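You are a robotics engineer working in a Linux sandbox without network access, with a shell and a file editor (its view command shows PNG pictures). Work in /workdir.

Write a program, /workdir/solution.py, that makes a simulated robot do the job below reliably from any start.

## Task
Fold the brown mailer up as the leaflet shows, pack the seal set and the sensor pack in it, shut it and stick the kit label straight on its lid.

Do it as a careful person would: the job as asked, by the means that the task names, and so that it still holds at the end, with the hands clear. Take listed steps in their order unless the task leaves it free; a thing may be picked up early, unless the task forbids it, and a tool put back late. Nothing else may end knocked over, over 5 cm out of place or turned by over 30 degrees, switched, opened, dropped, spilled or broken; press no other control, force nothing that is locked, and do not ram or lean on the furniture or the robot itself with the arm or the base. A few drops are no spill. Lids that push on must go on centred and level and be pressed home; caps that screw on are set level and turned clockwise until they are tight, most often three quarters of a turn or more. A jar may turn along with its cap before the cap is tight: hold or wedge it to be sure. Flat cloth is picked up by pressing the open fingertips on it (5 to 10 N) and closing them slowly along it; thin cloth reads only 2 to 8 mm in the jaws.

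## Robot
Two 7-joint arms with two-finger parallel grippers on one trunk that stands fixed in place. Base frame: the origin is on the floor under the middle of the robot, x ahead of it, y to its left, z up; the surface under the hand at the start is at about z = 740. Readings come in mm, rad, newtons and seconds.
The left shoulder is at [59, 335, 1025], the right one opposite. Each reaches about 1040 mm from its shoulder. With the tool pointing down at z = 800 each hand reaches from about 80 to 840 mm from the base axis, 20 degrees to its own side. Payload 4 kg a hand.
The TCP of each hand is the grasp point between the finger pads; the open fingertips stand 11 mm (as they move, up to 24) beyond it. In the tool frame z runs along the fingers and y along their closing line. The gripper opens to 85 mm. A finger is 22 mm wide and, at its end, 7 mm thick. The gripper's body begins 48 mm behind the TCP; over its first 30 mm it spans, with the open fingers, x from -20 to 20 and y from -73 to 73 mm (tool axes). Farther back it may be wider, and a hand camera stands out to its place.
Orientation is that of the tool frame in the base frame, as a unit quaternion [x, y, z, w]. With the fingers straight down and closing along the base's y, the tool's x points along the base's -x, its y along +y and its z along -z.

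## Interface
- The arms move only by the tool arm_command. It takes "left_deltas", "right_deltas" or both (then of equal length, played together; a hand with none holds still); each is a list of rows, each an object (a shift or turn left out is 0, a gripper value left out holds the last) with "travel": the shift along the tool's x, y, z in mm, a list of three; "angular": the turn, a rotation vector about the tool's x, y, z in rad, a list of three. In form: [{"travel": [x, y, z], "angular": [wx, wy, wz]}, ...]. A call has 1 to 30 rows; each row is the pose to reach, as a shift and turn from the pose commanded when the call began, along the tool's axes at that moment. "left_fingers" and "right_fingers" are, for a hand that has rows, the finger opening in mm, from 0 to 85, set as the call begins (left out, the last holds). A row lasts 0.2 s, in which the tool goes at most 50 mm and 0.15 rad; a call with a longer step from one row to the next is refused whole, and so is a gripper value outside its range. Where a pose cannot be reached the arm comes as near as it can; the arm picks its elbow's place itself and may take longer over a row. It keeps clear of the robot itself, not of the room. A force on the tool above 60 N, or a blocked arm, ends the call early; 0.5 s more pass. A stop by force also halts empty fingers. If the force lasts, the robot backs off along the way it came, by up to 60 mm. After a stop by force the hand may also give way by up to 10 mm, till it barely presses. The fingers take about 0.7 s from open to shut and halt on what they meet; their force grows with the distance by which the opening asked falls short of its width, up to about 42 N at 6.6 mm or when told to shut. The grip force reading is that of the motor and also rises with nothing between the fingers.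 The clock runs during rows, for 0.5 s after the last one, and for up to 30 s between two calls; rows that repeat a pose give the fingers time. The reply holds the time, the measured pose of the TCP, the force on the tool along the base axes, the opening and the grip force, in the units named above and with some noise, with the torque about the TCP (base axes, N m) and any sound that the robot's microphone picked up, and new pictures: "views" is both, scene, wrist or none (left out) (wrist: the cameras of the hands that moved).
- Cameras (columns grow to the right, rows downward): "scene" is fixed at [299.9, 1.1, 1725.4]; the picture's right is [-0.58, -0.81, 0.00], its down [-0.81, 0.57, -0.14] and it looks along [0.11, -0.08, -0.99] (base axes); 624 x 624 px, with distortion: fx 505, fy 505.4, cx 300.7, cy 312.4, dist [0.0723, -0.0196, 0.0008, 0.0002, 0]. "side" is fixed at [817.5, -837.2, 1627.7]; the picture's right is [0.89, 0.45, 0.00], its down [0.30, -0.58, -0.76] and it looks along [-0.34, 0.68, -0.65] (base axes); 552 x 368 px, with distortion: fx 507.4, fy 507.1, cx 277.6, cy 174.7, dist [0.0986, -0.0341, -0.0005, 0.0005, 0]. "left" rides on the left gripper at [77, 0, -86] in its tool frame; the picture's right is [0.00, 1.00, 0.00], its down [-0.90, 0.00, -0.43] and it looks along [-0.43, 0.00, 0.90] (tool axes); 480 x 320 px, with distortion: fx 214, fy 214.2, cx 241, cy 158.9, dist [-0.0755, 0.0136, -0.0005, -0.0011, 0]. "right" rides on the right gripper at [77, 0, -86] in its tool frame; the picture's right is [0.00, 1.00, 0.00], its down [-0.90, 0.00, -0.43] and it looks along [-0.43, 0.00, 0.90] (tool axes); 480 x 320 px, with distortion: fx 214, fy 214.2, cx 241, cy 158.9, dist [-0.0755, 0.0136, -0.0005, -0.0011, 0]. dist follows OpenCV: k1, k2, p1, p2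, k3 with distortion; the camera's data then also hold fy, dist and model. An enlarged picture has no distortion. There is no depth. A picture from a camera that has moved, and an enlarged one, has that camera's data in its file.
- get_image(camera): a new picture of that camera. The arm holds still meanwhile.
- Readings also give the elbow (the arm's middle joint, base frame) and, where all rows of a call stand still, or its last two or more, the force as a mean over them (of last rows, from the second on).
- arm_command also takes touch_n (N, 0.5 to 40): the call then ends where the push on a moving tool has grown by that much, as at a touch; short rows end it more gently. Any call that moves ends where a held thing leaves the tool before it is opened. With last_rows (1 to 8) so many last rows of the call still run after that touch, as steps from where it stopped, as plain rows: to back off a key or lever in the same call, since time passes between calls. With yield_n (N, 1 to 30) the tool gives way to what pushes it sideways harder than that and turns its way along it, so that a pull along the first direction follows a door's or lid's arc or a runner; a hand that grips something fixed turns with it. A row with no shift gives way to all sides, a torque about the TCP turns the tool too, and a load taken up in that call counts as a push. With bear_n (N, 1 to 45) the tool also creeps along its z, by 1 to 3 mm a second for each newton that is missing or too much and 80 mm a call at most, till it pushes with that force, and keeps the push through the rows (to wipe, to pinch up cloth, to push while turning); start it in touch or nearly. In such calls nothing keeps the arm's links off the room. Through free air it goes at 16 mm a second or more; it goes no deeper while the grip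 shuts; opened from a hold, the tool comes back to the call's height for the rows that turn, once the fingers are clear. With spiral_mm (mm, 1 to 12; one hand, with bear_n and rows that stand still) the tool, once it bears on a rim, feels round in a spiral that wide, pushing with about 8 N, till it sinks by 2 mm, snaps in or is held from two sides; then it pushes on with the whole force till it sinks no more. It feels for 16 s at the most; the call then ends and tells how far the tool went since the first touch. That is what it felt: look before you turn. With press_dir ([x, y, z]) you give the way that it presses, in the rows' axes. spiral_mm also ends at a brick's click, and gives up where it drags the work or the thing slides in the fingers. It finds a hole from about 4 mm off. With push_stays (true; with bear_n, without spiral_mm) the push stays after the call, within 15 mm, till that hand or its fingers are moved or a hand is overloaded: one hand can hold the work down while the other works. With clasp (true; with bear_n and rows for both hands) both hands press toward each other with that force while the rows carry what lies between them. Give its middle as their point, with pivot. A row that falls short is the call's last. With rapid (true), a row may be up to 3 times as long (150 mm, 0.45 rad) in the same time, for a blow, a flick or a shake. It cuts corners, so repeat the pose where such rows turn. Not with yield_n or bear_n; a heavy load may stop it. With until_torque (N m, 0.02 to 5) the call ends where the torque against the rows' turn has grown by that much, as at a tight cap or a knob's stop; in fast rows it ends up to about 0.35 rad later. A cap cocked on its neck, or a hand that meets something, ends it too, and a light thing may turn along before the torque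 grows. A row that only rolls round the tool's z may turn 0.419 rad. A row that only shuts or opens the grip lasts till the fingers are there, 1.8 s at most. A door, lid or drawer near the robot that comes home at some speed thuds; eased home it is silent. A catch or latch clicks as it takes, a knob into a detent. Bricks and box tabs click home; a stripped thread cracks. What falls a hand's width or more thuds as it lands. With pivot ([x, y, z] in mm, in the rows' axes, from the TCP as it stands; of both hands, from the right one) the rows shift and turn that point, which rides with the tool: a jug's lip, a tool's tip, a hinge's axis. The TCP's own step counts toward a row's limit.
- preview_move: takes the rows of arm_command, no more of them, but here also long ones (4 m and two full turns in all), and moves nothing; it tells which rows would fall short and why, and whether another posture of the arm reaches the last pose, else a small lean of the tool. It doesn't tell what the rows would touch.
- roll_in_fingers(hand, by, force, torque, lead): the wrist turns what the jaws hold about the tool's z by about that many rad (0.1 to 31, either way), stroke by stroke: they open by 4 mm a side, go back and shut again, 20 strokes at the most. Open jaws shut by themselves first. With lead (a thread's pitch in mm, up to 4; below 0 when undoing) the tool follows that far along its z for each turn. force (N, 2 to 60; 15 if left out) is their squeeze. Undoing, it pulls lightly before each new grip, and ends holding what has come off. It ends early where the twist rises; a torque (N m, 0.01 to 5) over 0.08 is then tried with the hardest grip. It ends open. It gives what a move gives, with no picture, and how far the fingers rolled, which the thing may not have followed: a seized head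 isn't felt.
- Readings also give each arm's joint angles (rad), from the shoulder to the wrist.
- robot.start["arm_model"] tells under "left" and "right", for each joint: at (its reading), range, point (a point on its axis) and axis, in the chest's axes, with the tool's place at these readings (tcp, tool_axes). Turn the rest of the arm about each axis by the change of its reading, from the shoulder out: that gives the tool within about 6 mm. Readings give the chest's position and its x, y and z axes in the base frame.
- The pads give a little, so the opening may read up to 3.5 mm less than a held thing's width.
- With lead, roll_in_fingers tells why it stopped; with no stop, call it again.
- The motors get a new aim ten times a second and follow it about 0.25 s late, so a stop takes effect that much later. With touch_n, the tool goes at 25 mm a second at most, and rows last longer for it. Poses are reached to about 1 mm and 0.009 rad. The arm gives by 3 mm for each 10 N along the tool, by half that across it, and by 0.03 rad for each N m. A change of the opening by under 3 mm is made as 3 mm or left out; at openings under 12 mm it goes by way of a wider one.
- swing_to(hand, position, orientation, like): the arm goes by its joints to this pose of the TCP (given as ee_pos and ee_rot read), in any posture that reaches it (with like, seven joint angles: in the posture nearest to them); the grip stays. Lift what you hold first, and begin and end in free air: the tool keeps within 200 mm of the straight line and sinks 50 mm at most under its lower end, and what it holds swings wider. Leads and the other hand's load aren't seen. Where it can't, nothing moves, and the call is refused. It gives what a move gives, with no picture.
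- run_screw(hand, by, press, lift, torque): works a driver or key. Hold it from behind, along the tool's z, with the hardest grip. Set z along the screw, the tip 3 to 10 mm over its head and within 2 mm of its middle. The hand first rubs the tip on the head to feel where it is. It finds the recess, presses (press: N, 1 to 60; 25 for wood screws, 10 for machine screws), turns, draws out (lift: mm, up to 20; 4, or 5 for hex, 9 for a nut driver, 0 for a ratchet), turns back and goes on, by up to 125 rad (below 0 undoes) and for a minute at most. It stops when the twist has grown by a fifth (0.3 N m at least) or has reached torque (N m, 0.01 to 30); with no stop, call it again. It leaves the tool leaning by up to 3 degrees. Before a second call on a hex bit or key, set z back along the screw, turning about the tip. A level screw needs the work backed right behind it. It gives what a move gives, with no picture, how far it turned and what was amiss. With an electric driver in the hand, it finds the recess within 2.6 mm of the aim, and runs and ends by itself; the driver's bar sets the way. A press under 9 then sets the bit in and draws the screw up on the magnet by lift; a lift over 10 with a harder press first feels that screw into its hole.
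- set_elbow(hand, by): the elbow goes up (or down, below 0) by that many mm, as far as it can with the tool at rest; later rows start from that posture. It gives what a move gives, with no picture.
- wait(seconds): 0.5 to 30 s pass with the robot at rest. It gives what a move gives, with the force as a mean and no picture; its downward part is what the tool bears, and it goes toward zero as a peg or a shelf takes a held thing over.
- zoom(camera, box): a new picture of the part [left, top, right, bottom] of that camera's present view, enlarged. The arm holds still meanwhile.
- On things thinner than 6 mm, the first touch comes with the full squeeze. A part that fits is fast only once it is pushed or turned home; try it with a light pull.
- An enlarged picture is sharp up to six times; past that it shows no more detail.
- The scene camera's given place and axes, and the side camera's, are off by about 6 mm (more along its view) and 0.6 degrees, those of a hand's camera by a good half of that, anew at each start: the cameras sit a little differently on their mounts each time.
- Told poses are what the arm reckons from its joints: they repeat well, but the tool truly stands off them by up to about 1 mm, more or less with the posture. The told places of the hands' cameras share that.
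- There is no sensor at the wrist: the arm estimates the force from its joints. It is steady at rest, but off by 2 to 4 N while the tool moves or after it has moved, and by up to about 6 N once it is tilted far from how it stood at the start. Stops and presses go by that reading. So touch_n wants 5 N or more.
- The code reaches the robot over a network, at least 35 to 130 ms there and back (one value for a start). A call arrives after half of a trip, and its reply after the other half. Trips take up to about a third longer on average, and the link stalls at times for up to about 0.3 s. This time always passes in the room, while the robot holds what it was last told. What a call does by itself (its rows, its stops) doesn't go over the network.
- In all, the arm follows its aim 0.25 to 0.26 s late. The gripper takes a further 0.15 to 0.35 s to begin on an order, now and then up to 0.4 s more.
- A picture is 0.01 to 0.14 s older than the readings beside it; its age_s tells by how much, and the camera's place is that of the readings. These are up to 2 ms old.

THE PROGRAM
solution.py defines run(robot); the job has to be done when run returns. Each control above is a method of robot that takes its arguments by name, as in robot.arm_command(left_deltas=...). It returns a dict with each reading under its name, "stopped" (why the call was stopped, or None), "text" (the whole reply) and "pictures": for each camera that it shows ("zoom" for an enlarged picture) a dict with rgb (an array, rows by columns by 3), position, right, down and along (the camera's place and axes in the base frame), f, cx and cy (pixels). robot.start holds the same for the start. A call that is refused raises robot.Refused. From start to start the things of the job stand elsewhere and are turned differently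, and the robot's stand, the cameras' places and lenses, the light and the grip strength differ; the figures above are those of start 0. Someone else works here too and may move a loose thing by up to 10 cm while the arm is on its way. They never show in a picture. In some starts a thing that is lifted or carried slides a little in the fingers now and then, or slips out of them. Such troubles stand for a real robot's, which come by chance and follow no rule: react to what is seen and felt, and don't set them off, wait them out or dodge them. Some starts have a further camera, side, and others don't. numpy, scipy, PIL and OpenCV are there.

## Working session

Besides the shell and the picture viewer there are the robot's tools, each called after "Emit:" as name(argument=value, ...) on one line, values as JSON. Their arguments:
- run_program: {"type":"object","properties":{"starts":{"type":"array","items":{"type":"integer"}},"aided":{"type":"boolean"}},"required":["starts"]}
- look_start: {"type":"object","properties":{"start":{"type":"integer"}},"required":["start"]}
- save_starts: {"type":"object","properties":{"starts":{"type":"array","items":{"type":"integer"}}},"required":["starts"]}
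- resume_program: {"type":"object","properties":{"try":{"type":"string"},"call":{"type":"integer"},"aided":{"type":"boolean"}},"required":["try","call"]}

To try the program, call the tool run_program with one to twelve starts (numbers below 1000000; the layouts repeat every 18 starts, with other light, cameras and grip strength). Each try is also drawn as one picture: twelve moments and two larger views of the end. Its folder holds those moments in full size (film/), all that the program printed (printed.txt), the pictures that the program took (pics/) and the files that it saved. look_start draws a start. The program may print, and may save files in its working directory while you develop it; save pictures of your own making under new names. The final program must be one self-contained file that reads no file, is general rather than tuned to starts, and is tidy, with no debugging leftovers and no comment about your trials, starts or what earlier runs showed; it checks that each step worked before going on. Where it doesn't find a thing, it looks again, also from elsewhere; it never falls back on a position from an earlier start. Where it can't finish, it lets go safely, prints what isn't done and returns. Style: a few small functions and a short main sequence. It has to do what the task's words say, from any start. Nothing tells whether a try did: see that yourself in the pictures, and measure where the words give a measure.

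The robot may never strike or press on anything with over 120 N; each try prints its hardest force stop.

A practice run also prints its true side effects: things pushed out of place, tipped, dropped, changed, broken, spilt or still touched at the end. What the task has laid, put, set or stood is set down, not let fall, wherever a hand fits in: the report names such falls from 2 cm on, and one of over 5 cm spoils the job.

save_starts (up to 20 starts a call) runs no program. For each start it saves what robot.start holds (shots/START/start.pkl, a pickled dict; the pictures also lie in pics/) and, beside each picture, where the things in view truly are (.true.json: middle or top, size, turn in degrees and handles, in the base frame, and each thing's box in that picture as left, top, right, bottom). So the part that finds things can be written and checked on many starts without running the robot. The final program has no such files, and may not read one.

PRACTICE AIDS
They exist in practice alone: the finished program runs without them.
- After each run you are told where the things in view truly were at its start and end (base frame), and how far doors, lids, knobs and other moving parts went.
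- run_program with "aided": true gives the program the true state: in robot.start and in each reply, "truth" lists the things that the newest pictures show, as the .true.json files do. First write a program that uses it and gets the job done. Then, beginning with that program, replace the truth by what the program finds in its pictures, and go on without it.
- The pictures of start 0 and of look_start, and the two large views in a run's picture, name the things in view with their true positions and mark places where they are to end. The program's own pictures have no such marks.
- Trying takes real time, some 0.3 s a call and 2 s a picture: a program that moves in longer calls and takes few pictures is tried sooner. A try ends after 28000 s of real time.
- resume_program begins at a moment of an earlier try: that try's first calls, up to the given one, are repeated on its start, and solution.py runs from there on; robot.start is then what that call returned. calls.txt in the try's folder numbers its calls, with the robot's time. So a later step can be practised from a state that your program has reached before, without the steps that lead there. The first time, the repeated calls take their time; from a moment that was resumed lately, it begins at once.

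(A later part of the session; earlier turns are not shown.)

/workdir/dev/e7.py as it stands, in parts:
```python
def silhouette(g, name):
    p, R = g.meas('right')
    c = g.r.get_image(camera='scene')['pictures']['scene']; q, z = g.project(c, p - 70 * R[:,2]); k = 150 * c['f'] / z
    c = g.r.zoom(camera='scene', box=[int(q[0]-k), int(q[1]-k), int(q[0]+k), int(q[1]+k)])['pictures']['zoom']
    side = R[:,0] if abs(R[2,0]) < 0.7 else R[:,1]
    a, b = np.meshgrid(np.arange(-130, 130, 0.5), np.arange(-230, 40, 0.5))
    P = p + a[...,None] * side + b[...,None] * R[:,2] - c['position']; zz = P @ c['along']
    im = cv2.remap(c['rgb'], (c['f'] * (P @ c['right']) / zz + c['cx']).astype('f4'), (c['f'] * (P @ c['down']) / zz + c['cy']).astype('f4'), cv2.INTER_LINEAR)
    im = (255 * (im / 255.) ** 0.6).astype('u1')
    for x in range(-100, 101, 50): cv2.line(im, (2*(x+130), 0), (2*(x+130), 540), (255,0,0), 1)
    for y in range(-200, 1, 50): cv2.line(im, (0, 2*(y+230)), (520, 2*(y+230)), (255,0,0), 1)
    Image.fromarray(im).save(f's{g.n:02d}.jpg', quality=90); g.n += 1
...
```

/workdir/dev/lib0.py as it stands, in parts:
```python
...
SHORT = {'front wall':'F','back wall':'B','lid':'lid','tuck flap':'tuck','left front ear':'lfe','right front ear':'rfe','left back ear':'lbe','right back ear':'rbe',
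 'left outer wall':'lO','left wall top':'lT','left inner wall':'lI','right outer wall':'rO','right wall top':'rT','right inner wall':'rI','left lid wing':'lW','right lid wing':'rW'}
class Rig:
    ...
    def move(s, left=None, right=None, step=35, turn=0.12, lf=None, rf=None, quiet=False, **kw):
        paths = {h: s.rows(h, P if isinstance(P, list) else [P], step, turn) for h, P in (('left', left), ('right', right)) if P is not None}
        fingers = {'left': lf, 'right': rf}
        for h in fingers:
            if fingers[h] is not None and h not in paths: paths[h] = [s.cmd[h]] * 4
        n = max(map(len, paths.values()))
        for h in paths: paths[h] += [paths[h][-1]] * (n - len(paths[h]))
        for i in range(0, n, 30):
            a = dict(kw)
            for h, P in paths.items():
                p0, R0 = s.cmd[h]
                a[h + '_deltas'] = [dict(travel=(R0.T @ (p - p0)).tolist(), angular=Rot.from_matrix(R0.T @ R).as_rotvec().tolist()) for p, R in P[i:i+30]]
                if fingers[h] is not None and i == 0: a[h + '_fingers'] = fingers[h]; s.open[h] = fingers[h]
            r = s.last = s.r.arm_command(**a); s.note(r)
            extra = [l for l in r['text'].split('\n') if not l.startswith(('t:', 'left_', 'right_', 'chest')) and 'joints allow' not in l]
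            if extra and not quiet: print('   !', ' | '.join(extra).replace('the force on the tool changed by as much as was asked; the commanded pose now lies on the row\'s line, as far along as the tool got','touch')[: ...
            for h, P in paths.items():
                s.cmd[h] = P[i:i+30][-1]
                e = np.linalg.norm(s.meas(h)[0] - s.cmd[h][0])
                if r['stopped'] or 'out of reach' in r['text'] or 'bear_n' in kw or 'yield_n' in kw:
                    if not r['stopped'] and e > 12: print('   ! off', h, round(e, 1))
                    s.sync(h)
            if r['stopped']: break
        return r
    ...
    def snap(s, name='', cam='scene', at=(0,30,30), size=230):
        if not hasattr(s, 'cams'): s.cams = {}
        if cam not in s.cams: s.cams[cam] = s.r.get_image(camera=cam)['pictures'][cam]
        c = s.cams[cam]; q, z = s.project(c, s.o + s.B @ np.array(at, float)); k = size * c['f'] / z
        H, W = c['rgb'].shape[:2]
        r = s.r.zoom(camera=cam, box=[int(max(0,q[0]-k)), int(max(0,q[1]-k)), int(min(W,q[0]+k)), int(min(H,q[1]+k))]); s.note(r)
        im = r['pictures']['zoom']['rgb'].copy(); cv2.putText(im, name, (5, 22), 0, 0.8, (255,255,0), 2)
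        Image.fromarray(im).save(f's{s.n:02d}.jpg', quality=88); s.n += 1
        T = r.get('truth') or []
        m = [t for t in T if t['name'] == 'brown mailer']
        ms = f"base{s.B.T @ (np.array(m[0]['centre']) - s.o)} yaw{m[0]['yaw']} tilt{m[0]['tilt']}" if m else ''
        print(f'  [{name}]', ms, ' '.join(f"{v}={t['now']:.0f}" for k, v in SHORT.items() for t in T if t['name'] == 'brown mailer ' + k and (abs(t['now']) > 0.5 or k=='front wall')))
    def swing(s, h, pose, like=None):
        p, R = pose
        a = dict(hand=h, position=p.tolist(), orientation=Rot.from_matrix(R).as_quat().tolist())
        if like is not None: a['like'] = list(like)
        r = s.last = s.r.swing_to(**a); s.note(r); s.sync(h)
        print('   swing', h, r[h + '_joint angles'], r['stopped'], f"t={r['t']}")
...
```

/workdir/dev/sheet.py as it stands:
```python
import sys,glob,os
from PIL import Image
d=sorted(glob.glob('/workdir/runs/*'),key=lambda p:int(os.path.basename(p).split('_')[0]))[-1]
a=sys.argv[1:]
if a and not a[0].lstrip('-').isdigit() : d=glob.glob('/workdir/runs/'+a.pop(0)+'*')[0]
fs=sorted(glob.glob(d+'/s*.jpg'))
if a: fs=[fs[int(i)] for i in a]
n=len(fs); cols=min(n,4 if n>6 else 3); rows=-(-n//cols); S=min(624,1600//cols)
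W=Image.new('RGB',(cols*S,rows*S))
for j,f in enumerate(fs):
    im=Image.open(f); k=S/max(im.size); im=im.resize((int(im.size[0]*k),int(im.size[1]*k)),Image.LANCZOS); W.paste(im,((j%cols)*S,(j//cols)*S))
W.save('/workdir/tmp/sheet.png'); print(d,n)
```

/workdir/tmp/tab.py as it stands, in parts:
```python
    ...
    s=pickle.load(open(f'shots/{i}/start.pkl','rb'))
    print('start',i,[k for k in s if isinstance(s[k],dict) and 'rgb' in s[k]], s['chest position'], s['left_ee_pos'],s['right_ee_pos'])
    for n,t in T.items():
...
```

Emit:
run_program(starts=[15], aided=true)

```text
start 15: the program ran to its end; ended at 60 s after 30 calls; force stops 0; side effects: sk box is still touched; picture: runs/012_start15/film.png
truly, at the start (base frame, mm): brown mailer middle [472.0, -23.0, 741.0], turned -107.0 degrees; seal set middle [433.0, 320.0, 748.0], turned -65.0 degrees; brown mailer inside top [476.0, -24.0, 743.0], turned -107.0 degrees; sensor pack middle [667.0, 178.0, 748.0], turned 58.0 degrees; kit label middle [580.0, -322.0, 815.0], turned -102.0 degrees; brown mailer right back ear middle [517.0, -148.0, 741.0], turned to 0.0 degrees (shut 90.0, open 0.0); brown mailer right lid wing middle [597.0, -161.0, 741.0], turned to 0.0 degrees (shut 90.0, open 0.0); brown mailer right outer wall middle [439.0, -135.0, 741.0], turned to -0.0 degrees (shut 90.0, open 0.0); brown mailer right wall top middle [430.0, -165.0, 741.0], turned to -0.0 degrees (shut 90.0, open 0.0); brown mailer right inner wall middle [421.0, -195.0, 741.0], turned to -0.0 degrees (shut 90.0, open 0.0); brown mailer back wall middle [549.0, -45.0, 741.0], turned to -0.0 degrees (shut 90.0, open 0.0); brown mailer lid middle [624.0, -68.0, 741.0], turned to -0.0 degrees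 (shut 90.0, open 0.0); brown mailer right front ear middle [367.0, -103.0, 741.0], turned to -0.0 degrees (shut 90.0, open 0.0); label dispenser middle [663.0, -340.0, 797.0], turned -102.0 degrees; brown mailer tuck flap middle [696.0, -89.0, 741.0], turned to -0.0 degrees (shut 90.0, open 0.0); brown mailer front wall middle [396.0, 0.0, 741.0], turned to 0.0 degrees (shut 90.0, open 0.0)
truly, at the end (base frame, mm): brown mailer middle [480.0, -26.0, 741.0], turned -106.0 degrees; seal set middle [433.0, 320.0, 748.0], turned -65.0 degrees; brown mailer inside top [484.0, -28.0, 743.0], turned -106.0 degrees; sensor pack middle [667.0, 178.0, 748.0], turned 58.0 degrees; kit label middle [580.0, -322.0, 815.0], turned -102.0 degrees; brown mailer back wall middle [557.0, -49.0, 742.0], turned to 0.2 degrees (shut 90.0, open 0.0); brown mailer front wall middle [405.0, -4.0, 748.0], turned to 13.8 degrees (shut 90.0, open 0.0); brown mailer right outer wall middle [447.0, -139.0, 742.0], turned to 0.6 degrees (shut 90.0, open 0.0); brown mailer right front ear middle [376.0, -108.0, 748.0], turned to 0.0 degrees (shut 90.0, open 0.0); brown mailer right back ear middle [526.0, -152.0, 742.0], turned to 0.0 degrees (shut 90.0, open 0.0); brown mailer left outer wall middle [514.0, 86.0, 741.0], turned to 0.0 degrees (shut 90.0, open 0.0); brown mailer right wall top middle [438.0, -169.0, 742.0], turned to -0.0 degrees (shut 90.0, open 0.0); brown mailer left back ear middle [586.0, 54.0, 742.0], turned to 0.0 degrees (shut 90.0, open 0.0); brown mailer lid middle [633.0, -71.0, 742.0], turned to -0.0 degrees (shut 90.0, open 0.0); brown mailer left front ear middle [436.0, 98.0, 748.0], turned to 0.0 degrees (shut 90.0, open 0.0); brown mailer left wall top middle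 [522.0, 116.0, 742.0], turned to -0.0 degrees (shut 90.0, open 0.0)
truly, parts that move: brown mailer right back ear turns from 90 (shut) to 0 (open) degrees: 0 at the start, 0 to 0 on the way, 0 at the end; brown mailer right lid wing turns from 90 (shut) to 0 (open) degrees: 0 at the start, 0 to 0 on the way, 0 at the end; brown mailer right outer wall turns from 90 (shut) to 0 (open) degrees: -0 at the start, -0 to 0.6 on the way, 0.6 at the end; brown mailer right wall top turns from 90 (shut) to 0 (open) degrees: -0 at the start, -0 to -0 on the way, -0 at the end; brown mailer right inner wall turns from 90 (shut) to 0 (open) degrees: -0 at the start, -0 to -0 on the way, -0 at the end; brown mailer back wall turns from 90 (shut) to 0 (open) degrees: -0 at the start, -0 to 0.2 on the way, 0.2 at the end; brown mailer lid turns from 90 (shut) to 0 (open) degrees: -0 at the start, -0 to -0 on the way, -0 at the end; brown mailer right front ear turns from 90 (shut) to 0 (open) degrees: -0 at the start, -0 to -0 on the way, 0 at the end
   swing right [-0.459, 0.831, -0.757, 2.04, -1.424, 0.983, 2.913] None t=8.6
   swing right [-0.367, 0.771, -0.606, 2.044, -1.471, 1.101, 1.147] None t=18.0
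   swing right [1.183, 0.323, 0.351, 1.773, 0.061, 0.99, -2.751] None t=32.0
   swing left [0.077, 0.894, -0.831, 1.136, 0.073, 1.332, -0.621] None t=43.4
hold t=48 real=34 L tip[24.3  9.8  5.7] F[-6.  -8.7 29.7] w0 R tip[  32.1 -105.3   15.4] F[ 0.4  1.5 -0.6] w30
table t=51 real=37 L tip[24.4  9.9  5.7] F[-6.  -8.5 29.6] w0 R tip[  32.1 -101.2    5.2] F[ 1.1  1.1 -0.1] w30
edge 16 14 t=54 real=41 L tip[25.4 15.8  5.8] F[-2.3 -1.7 28.4] w0 R tip[ 32.9 -84.8   4.6] F[  2.8 -12.1   1.8] w32
20 t=55 real=43 L tip[25.5 17.2  5.7] F[-1.7 -0.1 28. ] w0 R tip[ 33.2 -82.4  16. ] F[  1.7 -11.   -1.5] w32
  [16 14] base[0.8 7.6 1. ] yaw-106.0 tilt0 F=12 rO=1
32 t=57 real=46 L tip[25.5 17.4  5.7] F[-1.8 -0.5 29.6] w0 R tip[ 33.3 -79.8  24.4] F[  1.  -11.2  -0.4] w32
  [16 14] base[0.5 8.5 1. ] yaw-106.0 tilt0 F=20 rO=1
44 t=58 real=48 L tip[25.6 18.   5.7] F[-1.6  0.5 29.2] w0 R tip[ 33.  -75.2  32.2] F[  1.7 -11.3   2.3] w32
  [16 14] base[0.5 8.5 1. ] yaw-106.0 tilt0 F=29 rO=1
56 t=59 real=50 L tip[25.6 18.3  5.7] F[-1.4  0.9 28.9] w0 R tip[ 32.6 -69.2  39.6] F[  4.1 -14.5   5.8] w32
  [16 14] base[0.5 8.5 1. ] yaw-106.0 tilt0 F=38 rO=1
  [free] base[0.5 8.5 1. ] yaw-106.0 tilt0 F=14 rO=1
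```

```bash
cd /workdir/dev; python3 sheet.py 0 1 2 4 6 7
```

```text
/workdir/runs/012_start15 6
```

View /workdir/tmp/sheet.png

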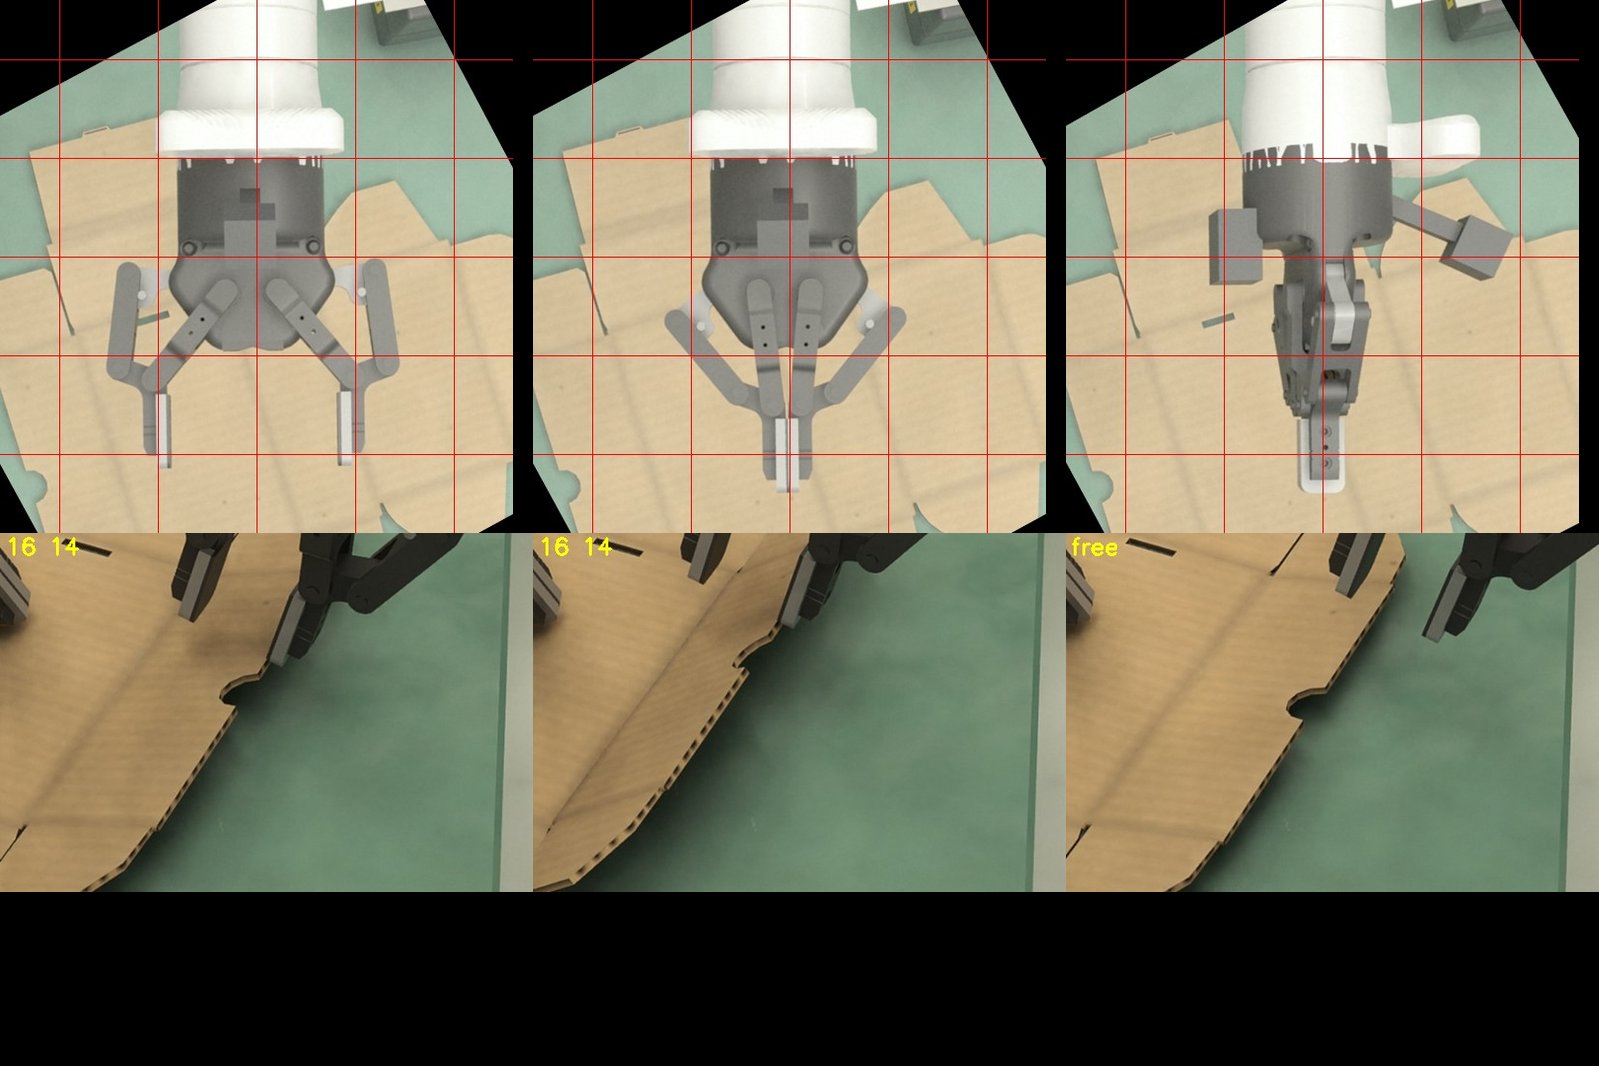

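```bash
cd /workdir
cd dev; cat > core.py <<'E'
import numpy as np
import cv2
from scipy.spatial.transform import Rotation

TABLE = 740.0
CARD = 2.8
LEFT, RIGHT = -1, 1
NAME = {LEFT: "left", RIGHT: "right"}
UP = np.array([0.0, 0.0, 1.0])


class Failed(Exception):
    """A step could not be done."""


def vec(*parts):
    return np.array(parts, float)


def unit(v):
    return np.asarray(v, float) / np.linalg.norm(v)


def turn(axis, degrees):
    return Rotation.from_rotvec(unit(axis) * np.radians(degrees)).as_matrix()


def sin(degrees):
    return np.sin(np.radians(degrees))


def cos(degrees):
    return np.cos(np.radians(degrees))


def steps(first, last, step):
    return np.linspace(first, last, int(np.ceil(abs(last - first) / step)) + 1)


def finger_reach(opening):
    """How far the fingertips stand beyond the TCP."""
    return np.sqrt(57.5 ** 2 - (opening / 2 - 5.5) ** 2) - 33


def attitude(side, heading=0, out=0, back=0):
    """Tool axes in the box frame for a hand that points down. heading turns the camera from
    the lid's side outward; out and back lean the wrist outward and toward the lid."""
    down = np.array([[0, 1, 0], [1, 0, 0], [0, 0, -1.0]])
    return turn((1, 0, 0), -back) @ turn((0, 1, 0), side * out) @ turn(UP, -side * heading) @ down


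class Frame:
    """A frame on the table: x, y and the direction of its first axis in degrees."""

    def __init__(self, x, y, yaw):
        self.x, self.y, self.yaw = x, y, yaw
        self.origin = vec(x, y, TABLE)
        self.axes = turn(UP, yaw)

    def world(self, points):
        return self.origin + np.asarray(points, float) @ self.axes.T

    def local(self, points):
        return (np.asarray(points, float) - self.origin) @ self.axes

    def shifted(self, by):
        return Frame(*self.world(by)[:2], self.yaw)

    def pose(self, point, tool, opening=0, finger=None):
        """The TCP pose that puts the middle of the fingertips at a point or, with a direction
        given as finger, the inner tip edge of the finger on that side."""
        offset = vec(0, 0, finger_reach(opening))
        if finger is not None:
            offset[1] = np.sign(tool[:, 1] @ finger) * opening / 2
        return self.world(point - tool @ offset), self.axes @ tool


class Arms:
    """Moves both hands through absolute poses."""

    def __init__(self, robot):
        self.robot = robot
        self.reply = robot.start
        self.aim = {side: self.pose(side) for side in NAME}

    def read(self, side, what):
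        return np.array(self.reply[f"{NAME[side]}_{what}"], float)

    def pose(self, side):
        return self.read(side, "ee_pos"), Rotation.from_quat(self.read(side, "ee_rot")).as_matrix()

    def tip(self, side, finger=None):
        position, axes = self.pose(side)
        opening = max(float(self.read(side, "grip_width")), 0)
        across = 0 if finger is None else np.sign(axes[:, 1] @ finger) * opening / 2
        return position + axes @ vec(0, across, finger_reach(opening))

    def rows(self, side, poses, step):
        rows, (p0, r0) = [], self.aim[side]
        for p, r in poses if isinstance(poses, list) else [poses]:
            swing = Rotation.from_matrix(r0.T @ r).as_rotvec()
            count = int(np.ceil(max(np.linalg.norm(p - p0) / step, np.linalg.norm(swing) / 0.13, 1e-6)))
            for share in np.arange(1, count + 1) / count:
                rows.append((p0 + share * (p - p0), r0 @ Rotation.from_rotvec(share * swing).as_matrix()))
            p0, r0 = p, r
        return rows

    def move(self, paths, step=35, fingers=None, **options):
        """Plays {side: pose or list of poses}; fingers is {side: opening}."""
        fingers = fingers or {}
        rows = {side: self.rows(side, poses, step) for side, poses in paths.items()}
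        for side in fingers:
            rows.setdefault(side, [self.aim[side]] * 4)
        count = max(map(len, rows.values()))
        rows = {side: r + r[-1:] * (count - len(r)) for side, r in rows.items()}
        for first in range(0, count, 30):
            call = dict(options)
            for side, path in rows.items():
                p0, r0 = self.aim[side]
                call[NAME[side] + "_deltas"] = [
                    {"travel": (r0.T @ (p - p0)).tolist(),
                     "angular": Rotation.from_matrix(r0.T @ r).as_rotvec().tolist()}
                    for p, r in path[first:first + 30]]
                if side in fingers and first == 0:
                    call[NAME[side] + "_fingers"] = float(fingers[side])
            self.reply = self.robot.arm_command(**call)
            short = self.reply["stopped"] or "out of reach" in self.reply["text"]
            for side, path in rows.items():
                self.aim[side] = self.pose(side) if short or "bear_n" in options else path[first:first + 30][-1]
            if short:
                return False
        return True

    def settle(self, *sides):
        """In free air: takes the measured poses as the commanded ones."""
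        for side in sides:
            self.aim[side] = self.pose(side)

    def swing(self, side, pose, like):
        self.reply = self.robot.swing_to(hand=NAME[side], position=pose[0].tolist(), like=list(like),
                                         orientation=Rotation.from_matrix(pose[1]).as_quat().tolist())
        self.settle(side)

    def bear(self, side, force):
        """Presses straight down and stays so."""
        down = self.aim[side][1].T @ -UP
        self.move({side: [self.aim[side]] * 8}, bear_n=force, push_stays=True, press_dir=down.tolist())

    def shifted(self, side, by):
        return self.aim[side][0] + by, self.aim[side][1]
E
cat > dbg.py <<'E'


import time
from PIL import Image
np.set_printoptions(precision=1, suppress=True, linewidth=200)
SHORT = {'front wall':'F','back wall':'B','lid':'lid','tuck flap':'tuck','left front ear':'lfe','right front ear':'rfe','left back ear':'lbe','right back ear':'rbe',
 'left outer wall':'lO','left wall top':'lT','left inner wall':'lI','right outer wall':'rO','right wall top':'rT','right inner wall':'rI','left lid wing':'lW','right lid wing':'rW'}
class Spy:
    """Wraps the robot: prints odd replies, keeps the truth."""
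    def __init__(s, robot):
        s.r = robot; s.start = robot.start; s.Refused = robot.Refused; s.T = {}; s.n = 0; s.calls = 0; s.cams = {}; s.t0 = time.time(); s.note(robot.start); s.last = robot.start
    def note(s, r):
        for t in r.get('truth') or []: s.T[t['name']] = t
    def __getattr__(s, name):
        def call(**a):
            r = getattr(s.r, name)(**a); s.calls += 1; s.note(r)
            if 'left_ee_pos' in r: s.last = r
            if name in ('arm_command', 'swing_to'):
                extra = [l for l in r['text'].split('\n') if not l.startswith(('t:', 'left_', 'right_', 'chest', 'truth')) and 'joints allow' not in l]
                t = ' | '.join(extra).replace("the force on the tool changed by as much as was asked; the commanded pose now lies on the row's line, as far along as the tool got", 'touch')
                if t: print(f'   !#{s.calls}', t[:260])
            return r
        return call
    def state(s, arms, box, name=''):
        print(f"{name} #{s.calls} t={s.last['t']:.0f}", *[f"{'LR'[h>0]}{box.local(arms.tip(h))} F{box.axes.T @ arms.read(h,'force')} w{float(arms.read(h,'grip_width')):.0f} j7={arms.read(h,'joint angles')[6]:.1f}" for h in NAME])
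    def snap(s, box, name='', cam='scene', at=(0,30,30), size=200, save=True, quiet=False):
        if cam not in s.cams: s.cams[cam] = s.get_image(camera=cam)['pictures'][cam]
        c = s.cams[cam]; d = box.world(at) - c['position']; z = d @ c['along']
        q = np.array([c['f'] * (d @ c['right']) / z + c['cx'], c['f'] * (d @ c['down']) / z + c['cy']]); k = size * c['f'] / z
        H, W = c['rgb'].shape[:2]
        r = s.zoom(camera=cam, box=[int(max(0,q[0]-k)), int(max(0,q[1]-k)), int(min(W,q[0]+k)), int(min(H,q[1]+k))])
        if save:
            im = r['pictures']['zoom']['rgb'].copy(); cv2.putText(im, f'{s.n} {name}', (5, 22), 0, 0.8, (255,255,0), 2)
            Image.fromarray(im).save(f's{s.n:02d}.jpg', quality=88); s.n += 1
        T = r.get('truth') or []
        m = [t for t in T if t['name'] == 'brown mailer']
        ms = f"base{box.local(m[0]['centre'])} dyaw{m[0]['yaw']-box.yaw:.0f} tilt{m[0]['tilt']}" if m else ''
        if not quiet: print(f'  [{s.n-1} {name}]', ms, ' '.join(f"{v}={t['now']:.0f}" for k, v in SHORT.items() for t in T if t['name'] == 'brown mailer ' + k and abs(t['now']) > 1.5))
        return T
    def angle(s, short):
        return [s.T.get('brown mailer ' + k, {}).get('now') for k, v in SHORT.items() if v == short][0]
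    def true_frame(s, box=None):
        T = s.start.get('truth') if box is None else None
        for cam in ('scene', 'side'):
            if T and any(t['name'] == 'brown mailer' for t in T): break
            T = s.snap(box, cam=cam, save=False, quiet=True) if box is not None else s.get_image(camera=cam).get('truth')
        T = {t['name']: t for t in T}; m = T['brown mailer']
        A, B = [(0, 0)], [m['centre'][:2]]
        for n, p in (('front wall', (0,-51.5)), ('back wall', (0,51.5)), ('left outer wall', (-88,0)), ('right outer wall', (88,0))):
            if 'brown mailer ' + n in T: A.append(p); B.append(T['brown mailer ' + n]['pivot'][:2])
        A = np.array(A, float) @ [1, 1j]; B = np.array(B, float) @ [1, 1j]
        z = ((B - B.mean()) * np.conj(A - A.mean())).sum() + 6000 * np.exp(1j * np.radians(m['yaw'])); z /= abs(z)
        o = B.mean() - z * A.mean()
        return Frame(o.real, o.imag, np.degrees(np.angle(z)))
E
cat > geom.py <<'E'
"""Offline clearance model."""
import numpy as np, sys
sys.path.insert(0, '/workdir/dev')
from core import *
def hand_boxes(w):
    tip = finger_reach(w); h = w / 2; B = []
    def box(name, lo, hi): B.append((name, (np.array(lo, float) + hi) / 2, np.eye(3), (np.array(hi, float) - lo) / 2))
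    def link(name, a, b, hx, t):
        a, b = np.array(a, float), np.array(b, float); d = unit(b - a)
        B.append((name, vec(0, *(a + b) / 2), np.array([[1,0,0],[0,d[1],d[0]],[0,-d[0],d[1]]]), vec(hx, t, np.linalg.norm(b - a) / 2 + t * 0.7)))
    q = 0.8 * (1 - w / 85)
    for s in (-1, 1):
        o = lambda a, b: sorted((s * a, s * b))
        y = o(h, h + 7); box('pad', (-11, y[0], tip - 37.5), (11, y[1], tip))
        y = o(h + 7, h + 13); box('finger', (-7.5, y[0], tip - 42), (7.5, y[1], tip - 6.5))
        j = (s * (h + 7.5), tip - 44.5); k = (s * (h + 25.5), tip - 51)
        e = (s * (30.6 + 31.5 * np.cos(q) + 4.1 * np.sin(q)), -83.5 + 31.5 * np.sin(q) - 4.1 * np.cos(q))
        link('follower', j, k, 13.5, 6); link('inner', j, (s * 13.2, -77.5), 19.5, 6); link('coupler', k, e, 13.5, 6); link('driver', e, (s * 30.6, -83.5), 8, 7)
    box('palm', (-18, -20, -75), (18, 20, -49)); box('palm2', (-20, -42, -105), (20, 42, -70))
    for a in (0, 45):
        B.append(('base', vec(0, 0, -190), turn(UP, a), vec(33, 33, 86)))
    box('wrist', (-46, -46, -355), (46, 46, -265))
    box('backbox', (-57, -14, -120), (-31, 14, -82)); box('vision', (30, -46, -168), (80, 46, -143))
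    B.append(('camera', vec(79, 0, -101), turn((0,1,0), -25), vec(13, 13, 13))); B.append(('bracket', vec(50, 0, -117), turn((0,1,0), -25), vec(20, 5, 4)))
    return B
def placed(pose, w):
    p, R = pose
    return [(n, p + R @ c, R @ A, h) for n, c, A, h in hand_boxes(w)]
def box_points(b, d=5):
    n, c, A, h = b; g = [np.linspace(-x, x, max(2, int(2 * x / d) + 1)) for x in h]
    P = np.stack(np.meshgrid(*g, indexing='ij'), -1).reshape(-1, 3); P = P[(np.abs(np.abs(P) - h) < 1e-6).any(1)]
    return c + P @ A.T
def sdf(b, P):
    n, c, A, h = b; q = np.abs((P - c) @ A) - h
    return np.linalg.norm(np.maximum(q, 0), axis=1) + np.minimum(q.max(1), 0)
def hands_gap(a, b):
    best = (1e9, '', '')
    for x in a:
        near = [y for y in b if np.linalg.norm(x[1] - y[1]) - np.linalg.norm(x[3]) - np.linalg.norm(y[3]) < best[0]]
        if near:
            P = box_points(x, 7)
            for y in near: best = min(best, (round(float(sdf(y, P).min()), 1), x[0], y[0]))
    return best
import cv2
def panels(a):
    """name -> (origin, e1, e2 (outward), polygon) in the box frame for hinge angles a."""
    g = lambda k: a.get(k, 0); out = {}
    def child(name, par, at, out2, ang, poly):
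        o, e1, e2 = par; n = np.cross(e1, e2); n = n * par_sign[id(par)]
        d = out2[0] * e1 + out2[1] * e2; t = abs(out2[1]) * e1 + abs(out2[0]) * e2
        f = (o + at[0] * e1 + at[1] * e2, t, d * cos(ang) + n * sin(ang)); nn = n * cos(ang) - d * sin(ang)
        par_sign[id(f)] = np.sign(np.cross(f[1], f[2]) @ nn); out[name] = (*f, np.array(poly, float)); keep.append(f); return f
    base = (vec(0,0,1.4), vec(1,0,0), vec(0,1,0)); par_sign = {id(base): 1}; keep = [base]
    out['base'] = (*base, np.array([(-88,-51.5),(88,-51.5),(88,51.5),(-88,51.5)]))
    rect = lambda w, l: [(-w,0),(w,0),(w,l),(-w,l)]
    F = child('F', base, (0,-51.5), (0,-1), g('F'), rect(85, 56)); Bk = child('B', base, (0,51.5), (0,1), g('B'), rect(85, 57))
    L = child('lid', Bk, (0,57), (0,1), g('lid'), rect(77, 99.7)); child('tuck', L, (0,99.7), (0,1), g('tuck'), [(-72,0),(72,0),(72,30),(65,44),(50,50),(-50,50),(-65,44),(-72,30)])
    ear = [(2,0),(2,42.5),(6,46.5),(38,46.5),(53,21),(54.5,0)]
    for s, k in ((-1,'l'), (1,'r')):
        child(k+'fe', F, (85*s,0), (s,0), g(k+'fe'), ear); child(k+'be', Bk, (85*s,0), (s,0), g(k+'be'), ear)
        child(k+'W', L, (77*s,0), (s,0), g(k+'W'), [(0.5,0),(5.5,16),(12,25),(19.5,32),(36.5,44),(44,47.5),(74.5,47.5),(92,0)])
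        O = child(k+'O', base, (88*s,0), (s,0), g(k+'O'), rect(52.5, 57)); T = child(k+'T', O, (0,57), (0,1), g(k+'T'), rect(48, 7))
        child(k+'I', T, (0,7), (0,1), g(k+'I'), [(-48,0),(48,0),(45.5,54.5),(-45.5,54.5)])
    return out
_grid = {}
def panel_points(name, pan):
    o, e1, e2, poly = pan
    if name not in _grid:
        c = poly.astype('f4'); G = [(x, y) for x in np.arange(-90, 95, 4.) for y in np.arange(-52, 101, 4.) if cv2.pointPolygonTest(c, (x, y), False) > 0]
        for p, q in zip(poly, np.roll(poly, -1, 0)): G += list(np.linspace(p, q, int(np.linalg.norm(q - p) / 2) + 2))
        _grid[name] = np.array(G)
    G = _grid[name]; return o + G[:, :1] * e1 + G[:, 1:] * e2
def card_gaps(hand, ang, limit=6):
    res = []
    for name, pan in panels(ang).items():
        P = panel_points(name, pan); d = min((round(float(sdf(b, P).min()) - 1.4, 1), b[0]) for b in hand)
        if d[0] < limit: res.append(f'{name}:{d[1]}{d[0]}')
    z = min((round(float(box_points(b, 100)[:, 2].min()), 1), b[0]) for b in hand)
    if z[0] < limit: res.append(f'table:{z[1]}{z[0]}')
    return ' '.join(res)
class Local(Frame):
    def __init__(s): Frame.__init__(s, 0, 0, 0); s.origin = vec(0, 0, 0)
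LB = Local()
def hand(point, tool, w=0, finger=None): return placed(LB.pose(np.array(point, float), tool, w, finger), w)
E
cat > c1.py <<'E'
from geom import *
def arc(h, d, r, a): return np.array(h, float) + r * (np.array(d) * cos(a) + UP * sin(a))
print('FRONT')
for hp, ha in (((10,12,6), attitude(LEFT, 90, 30, 0)), ((10,12,6), attitude(LEFT, 0, 30, 15)), ((5,12,6), attitude(LEFT, 90, 35, 10))):
    H = hand(hp, ha); print(hp, card_gaps(H, {'F':150}))
    for u, r, a, out, back in ((25,56,0,0,-14),(25,56,60,0,-14),(55,42,30,10,-25),(55,42,100,10,-25),(55,42,155,10,-25)):
        R = hand(arc((u,-51.5,1.4),(0,-1,0),r,a), attitude(RIGHT, 90, out, back), 30, (0,-1,0))
        print('  ', a, hands_gap(H, R), card_gaps(R, {'F': a}))
print('LID')
for hp, ha in (((10,-5,6), attitude(LEFT, 90, 30, 0)), ((0,-10,6), attitude(LEFT, 90, 35, -8)), ((-20,-10,6), attitude(LEFT, 90, 35, -8))):
    H = hand(hp, ha); print(hp, card_gaps(H, {'F':78,'B':90}))
    for a in (60, 80, 90):
        R = hand(arc((25,51.5,1.4),(0,1,0),200,a), attitude(RIGHT, 90, 0, 14), 30, (0,1,0))
        print('  ', a, hands_gap(H, R), card_gaps(R, {'F': 78, 'B': a}))
H = hand((-140,0,6), attitude(LEFT, 90, 25, 0))
for a, r in ((90,190),(105,170),(120,120),(135,90),(150,80)):
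    R = hand(arc((0,51.5,1.4),(0,1,0),r,a), attitude(RIGHT, 90, 0, 14), 0)
    print('  ', a, card_gaps(H, {'F':78,'B':a}), '|', hands_gap(H, R), card_gaps(R, {'F': 78, 'B': a}))
E
python3 c1.py
```

```text
FRONT
(10, 12, 6) base:pad-1.4 F:finger0.6 table:pad0.5
   0 (31.9, 'coupler', 'coupler') F:pad-1.4 table:pad-0.3
   60 (27.5, 'backbox', 'coupler') F:pad-1.4
   30 (59.6, 'follower', 'pad') F:pad-4.8
   100 (39.8, 'inner', 'pad') F:pad-1.3
   155 (32.4, 'pad', 'pad') F:pad-2.6
(10, 12, 6) base:pad-1.3 table:pad-0.2
   0 (54.2, 'backbox', 'coupler') F:pad-1.4 table:pad-0.3
   60 (44.6, 'backbox', 'coupler') F:pad-1.4
   30 (69.6, 'pad', 'pad') F:pad-4.8
   100 (39.4, 'follower', 'pad') F:pad-1.3
   155 (29.6, 'coupler', 'inner') F:pad-2.6
(5, 12, 6) base:pad-2.3 F:finger4.4 table:pad-1.4
   0 (47.8, 'coupler', 'coupler') F:pad-1.4 table:pad-0.3
   60 (40.6, 'coupler', 'inner') F:pad-1.4
   30 (70.5, 'finger', 'pad') F:pad-4.8
   100 (50.2, 'inner', 'pad') F:pad-1.3
   155 (36.9, 'pad', 'pad') F:pad-2.6
LID
(10, -5, 6) base:pad-1.4 B:coupler5.4 lid:driver-6.0 table:pad0.5
   60 (105.8, 'base', 'pad') tuck:pad-3.2
   80 (68.7, 'backbox', 'pad') tuck:pad-1.4
   90 (57.6, 'backbox', 'pad') tuck:pad-1.2
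(0, -10, 6) base:pad-1.8 F:coupler-6.9 table:pad-1.2
   60 (128.5, 'coupler', 'pad') tuck:pad-3.2
   80 (97.7, 'backbox', 'pad') tuck:pad-1.4
   90 (79.9, 'backbox', 'pad') tuck:pad-1.2
(-20, -10, 6) base:pad-1.8 F:coupler-6.8 table:pad-1.2
   60 (137.9, 'coupler', 'pad') tuck:pad-3.2
   80 (109.1, 'backbox', 'pad') tuck:pad-1.4
   90 (93.7, 'backbox', 'pad') tuck:pad-1.2
   90 lO:pad0.7 lT:pad-1.0 lI:pad0.4 table:pad1.4 | (142.3, 'backbox', 'pad') tuck:pad-4.8
   105 lO:pad0.7 lT:pad-1.0 lI:pad0.4 table:pad1.4 | (127.9, 'backbox', 'pad') tuck:pad-4.6
   120 lO:pad0.7 lT:pad-1.0 lI:pad0.4 table:pad1.4 | (103.6, 'backbox', 'backbox') lid:pad-4.9
   135 lO:pad0.7 lT:pad-1.0 lI:pad0.4 table:pad1.4 | (86.3, 'backbox', 'backbox') lid:pad-2.9
   150 lO:pad0.7 lT:pad-1.0 lI:pad0.4 table:pad1.4 | (77.9, 'backbox', 'backbox') lid:pad-2.8
```

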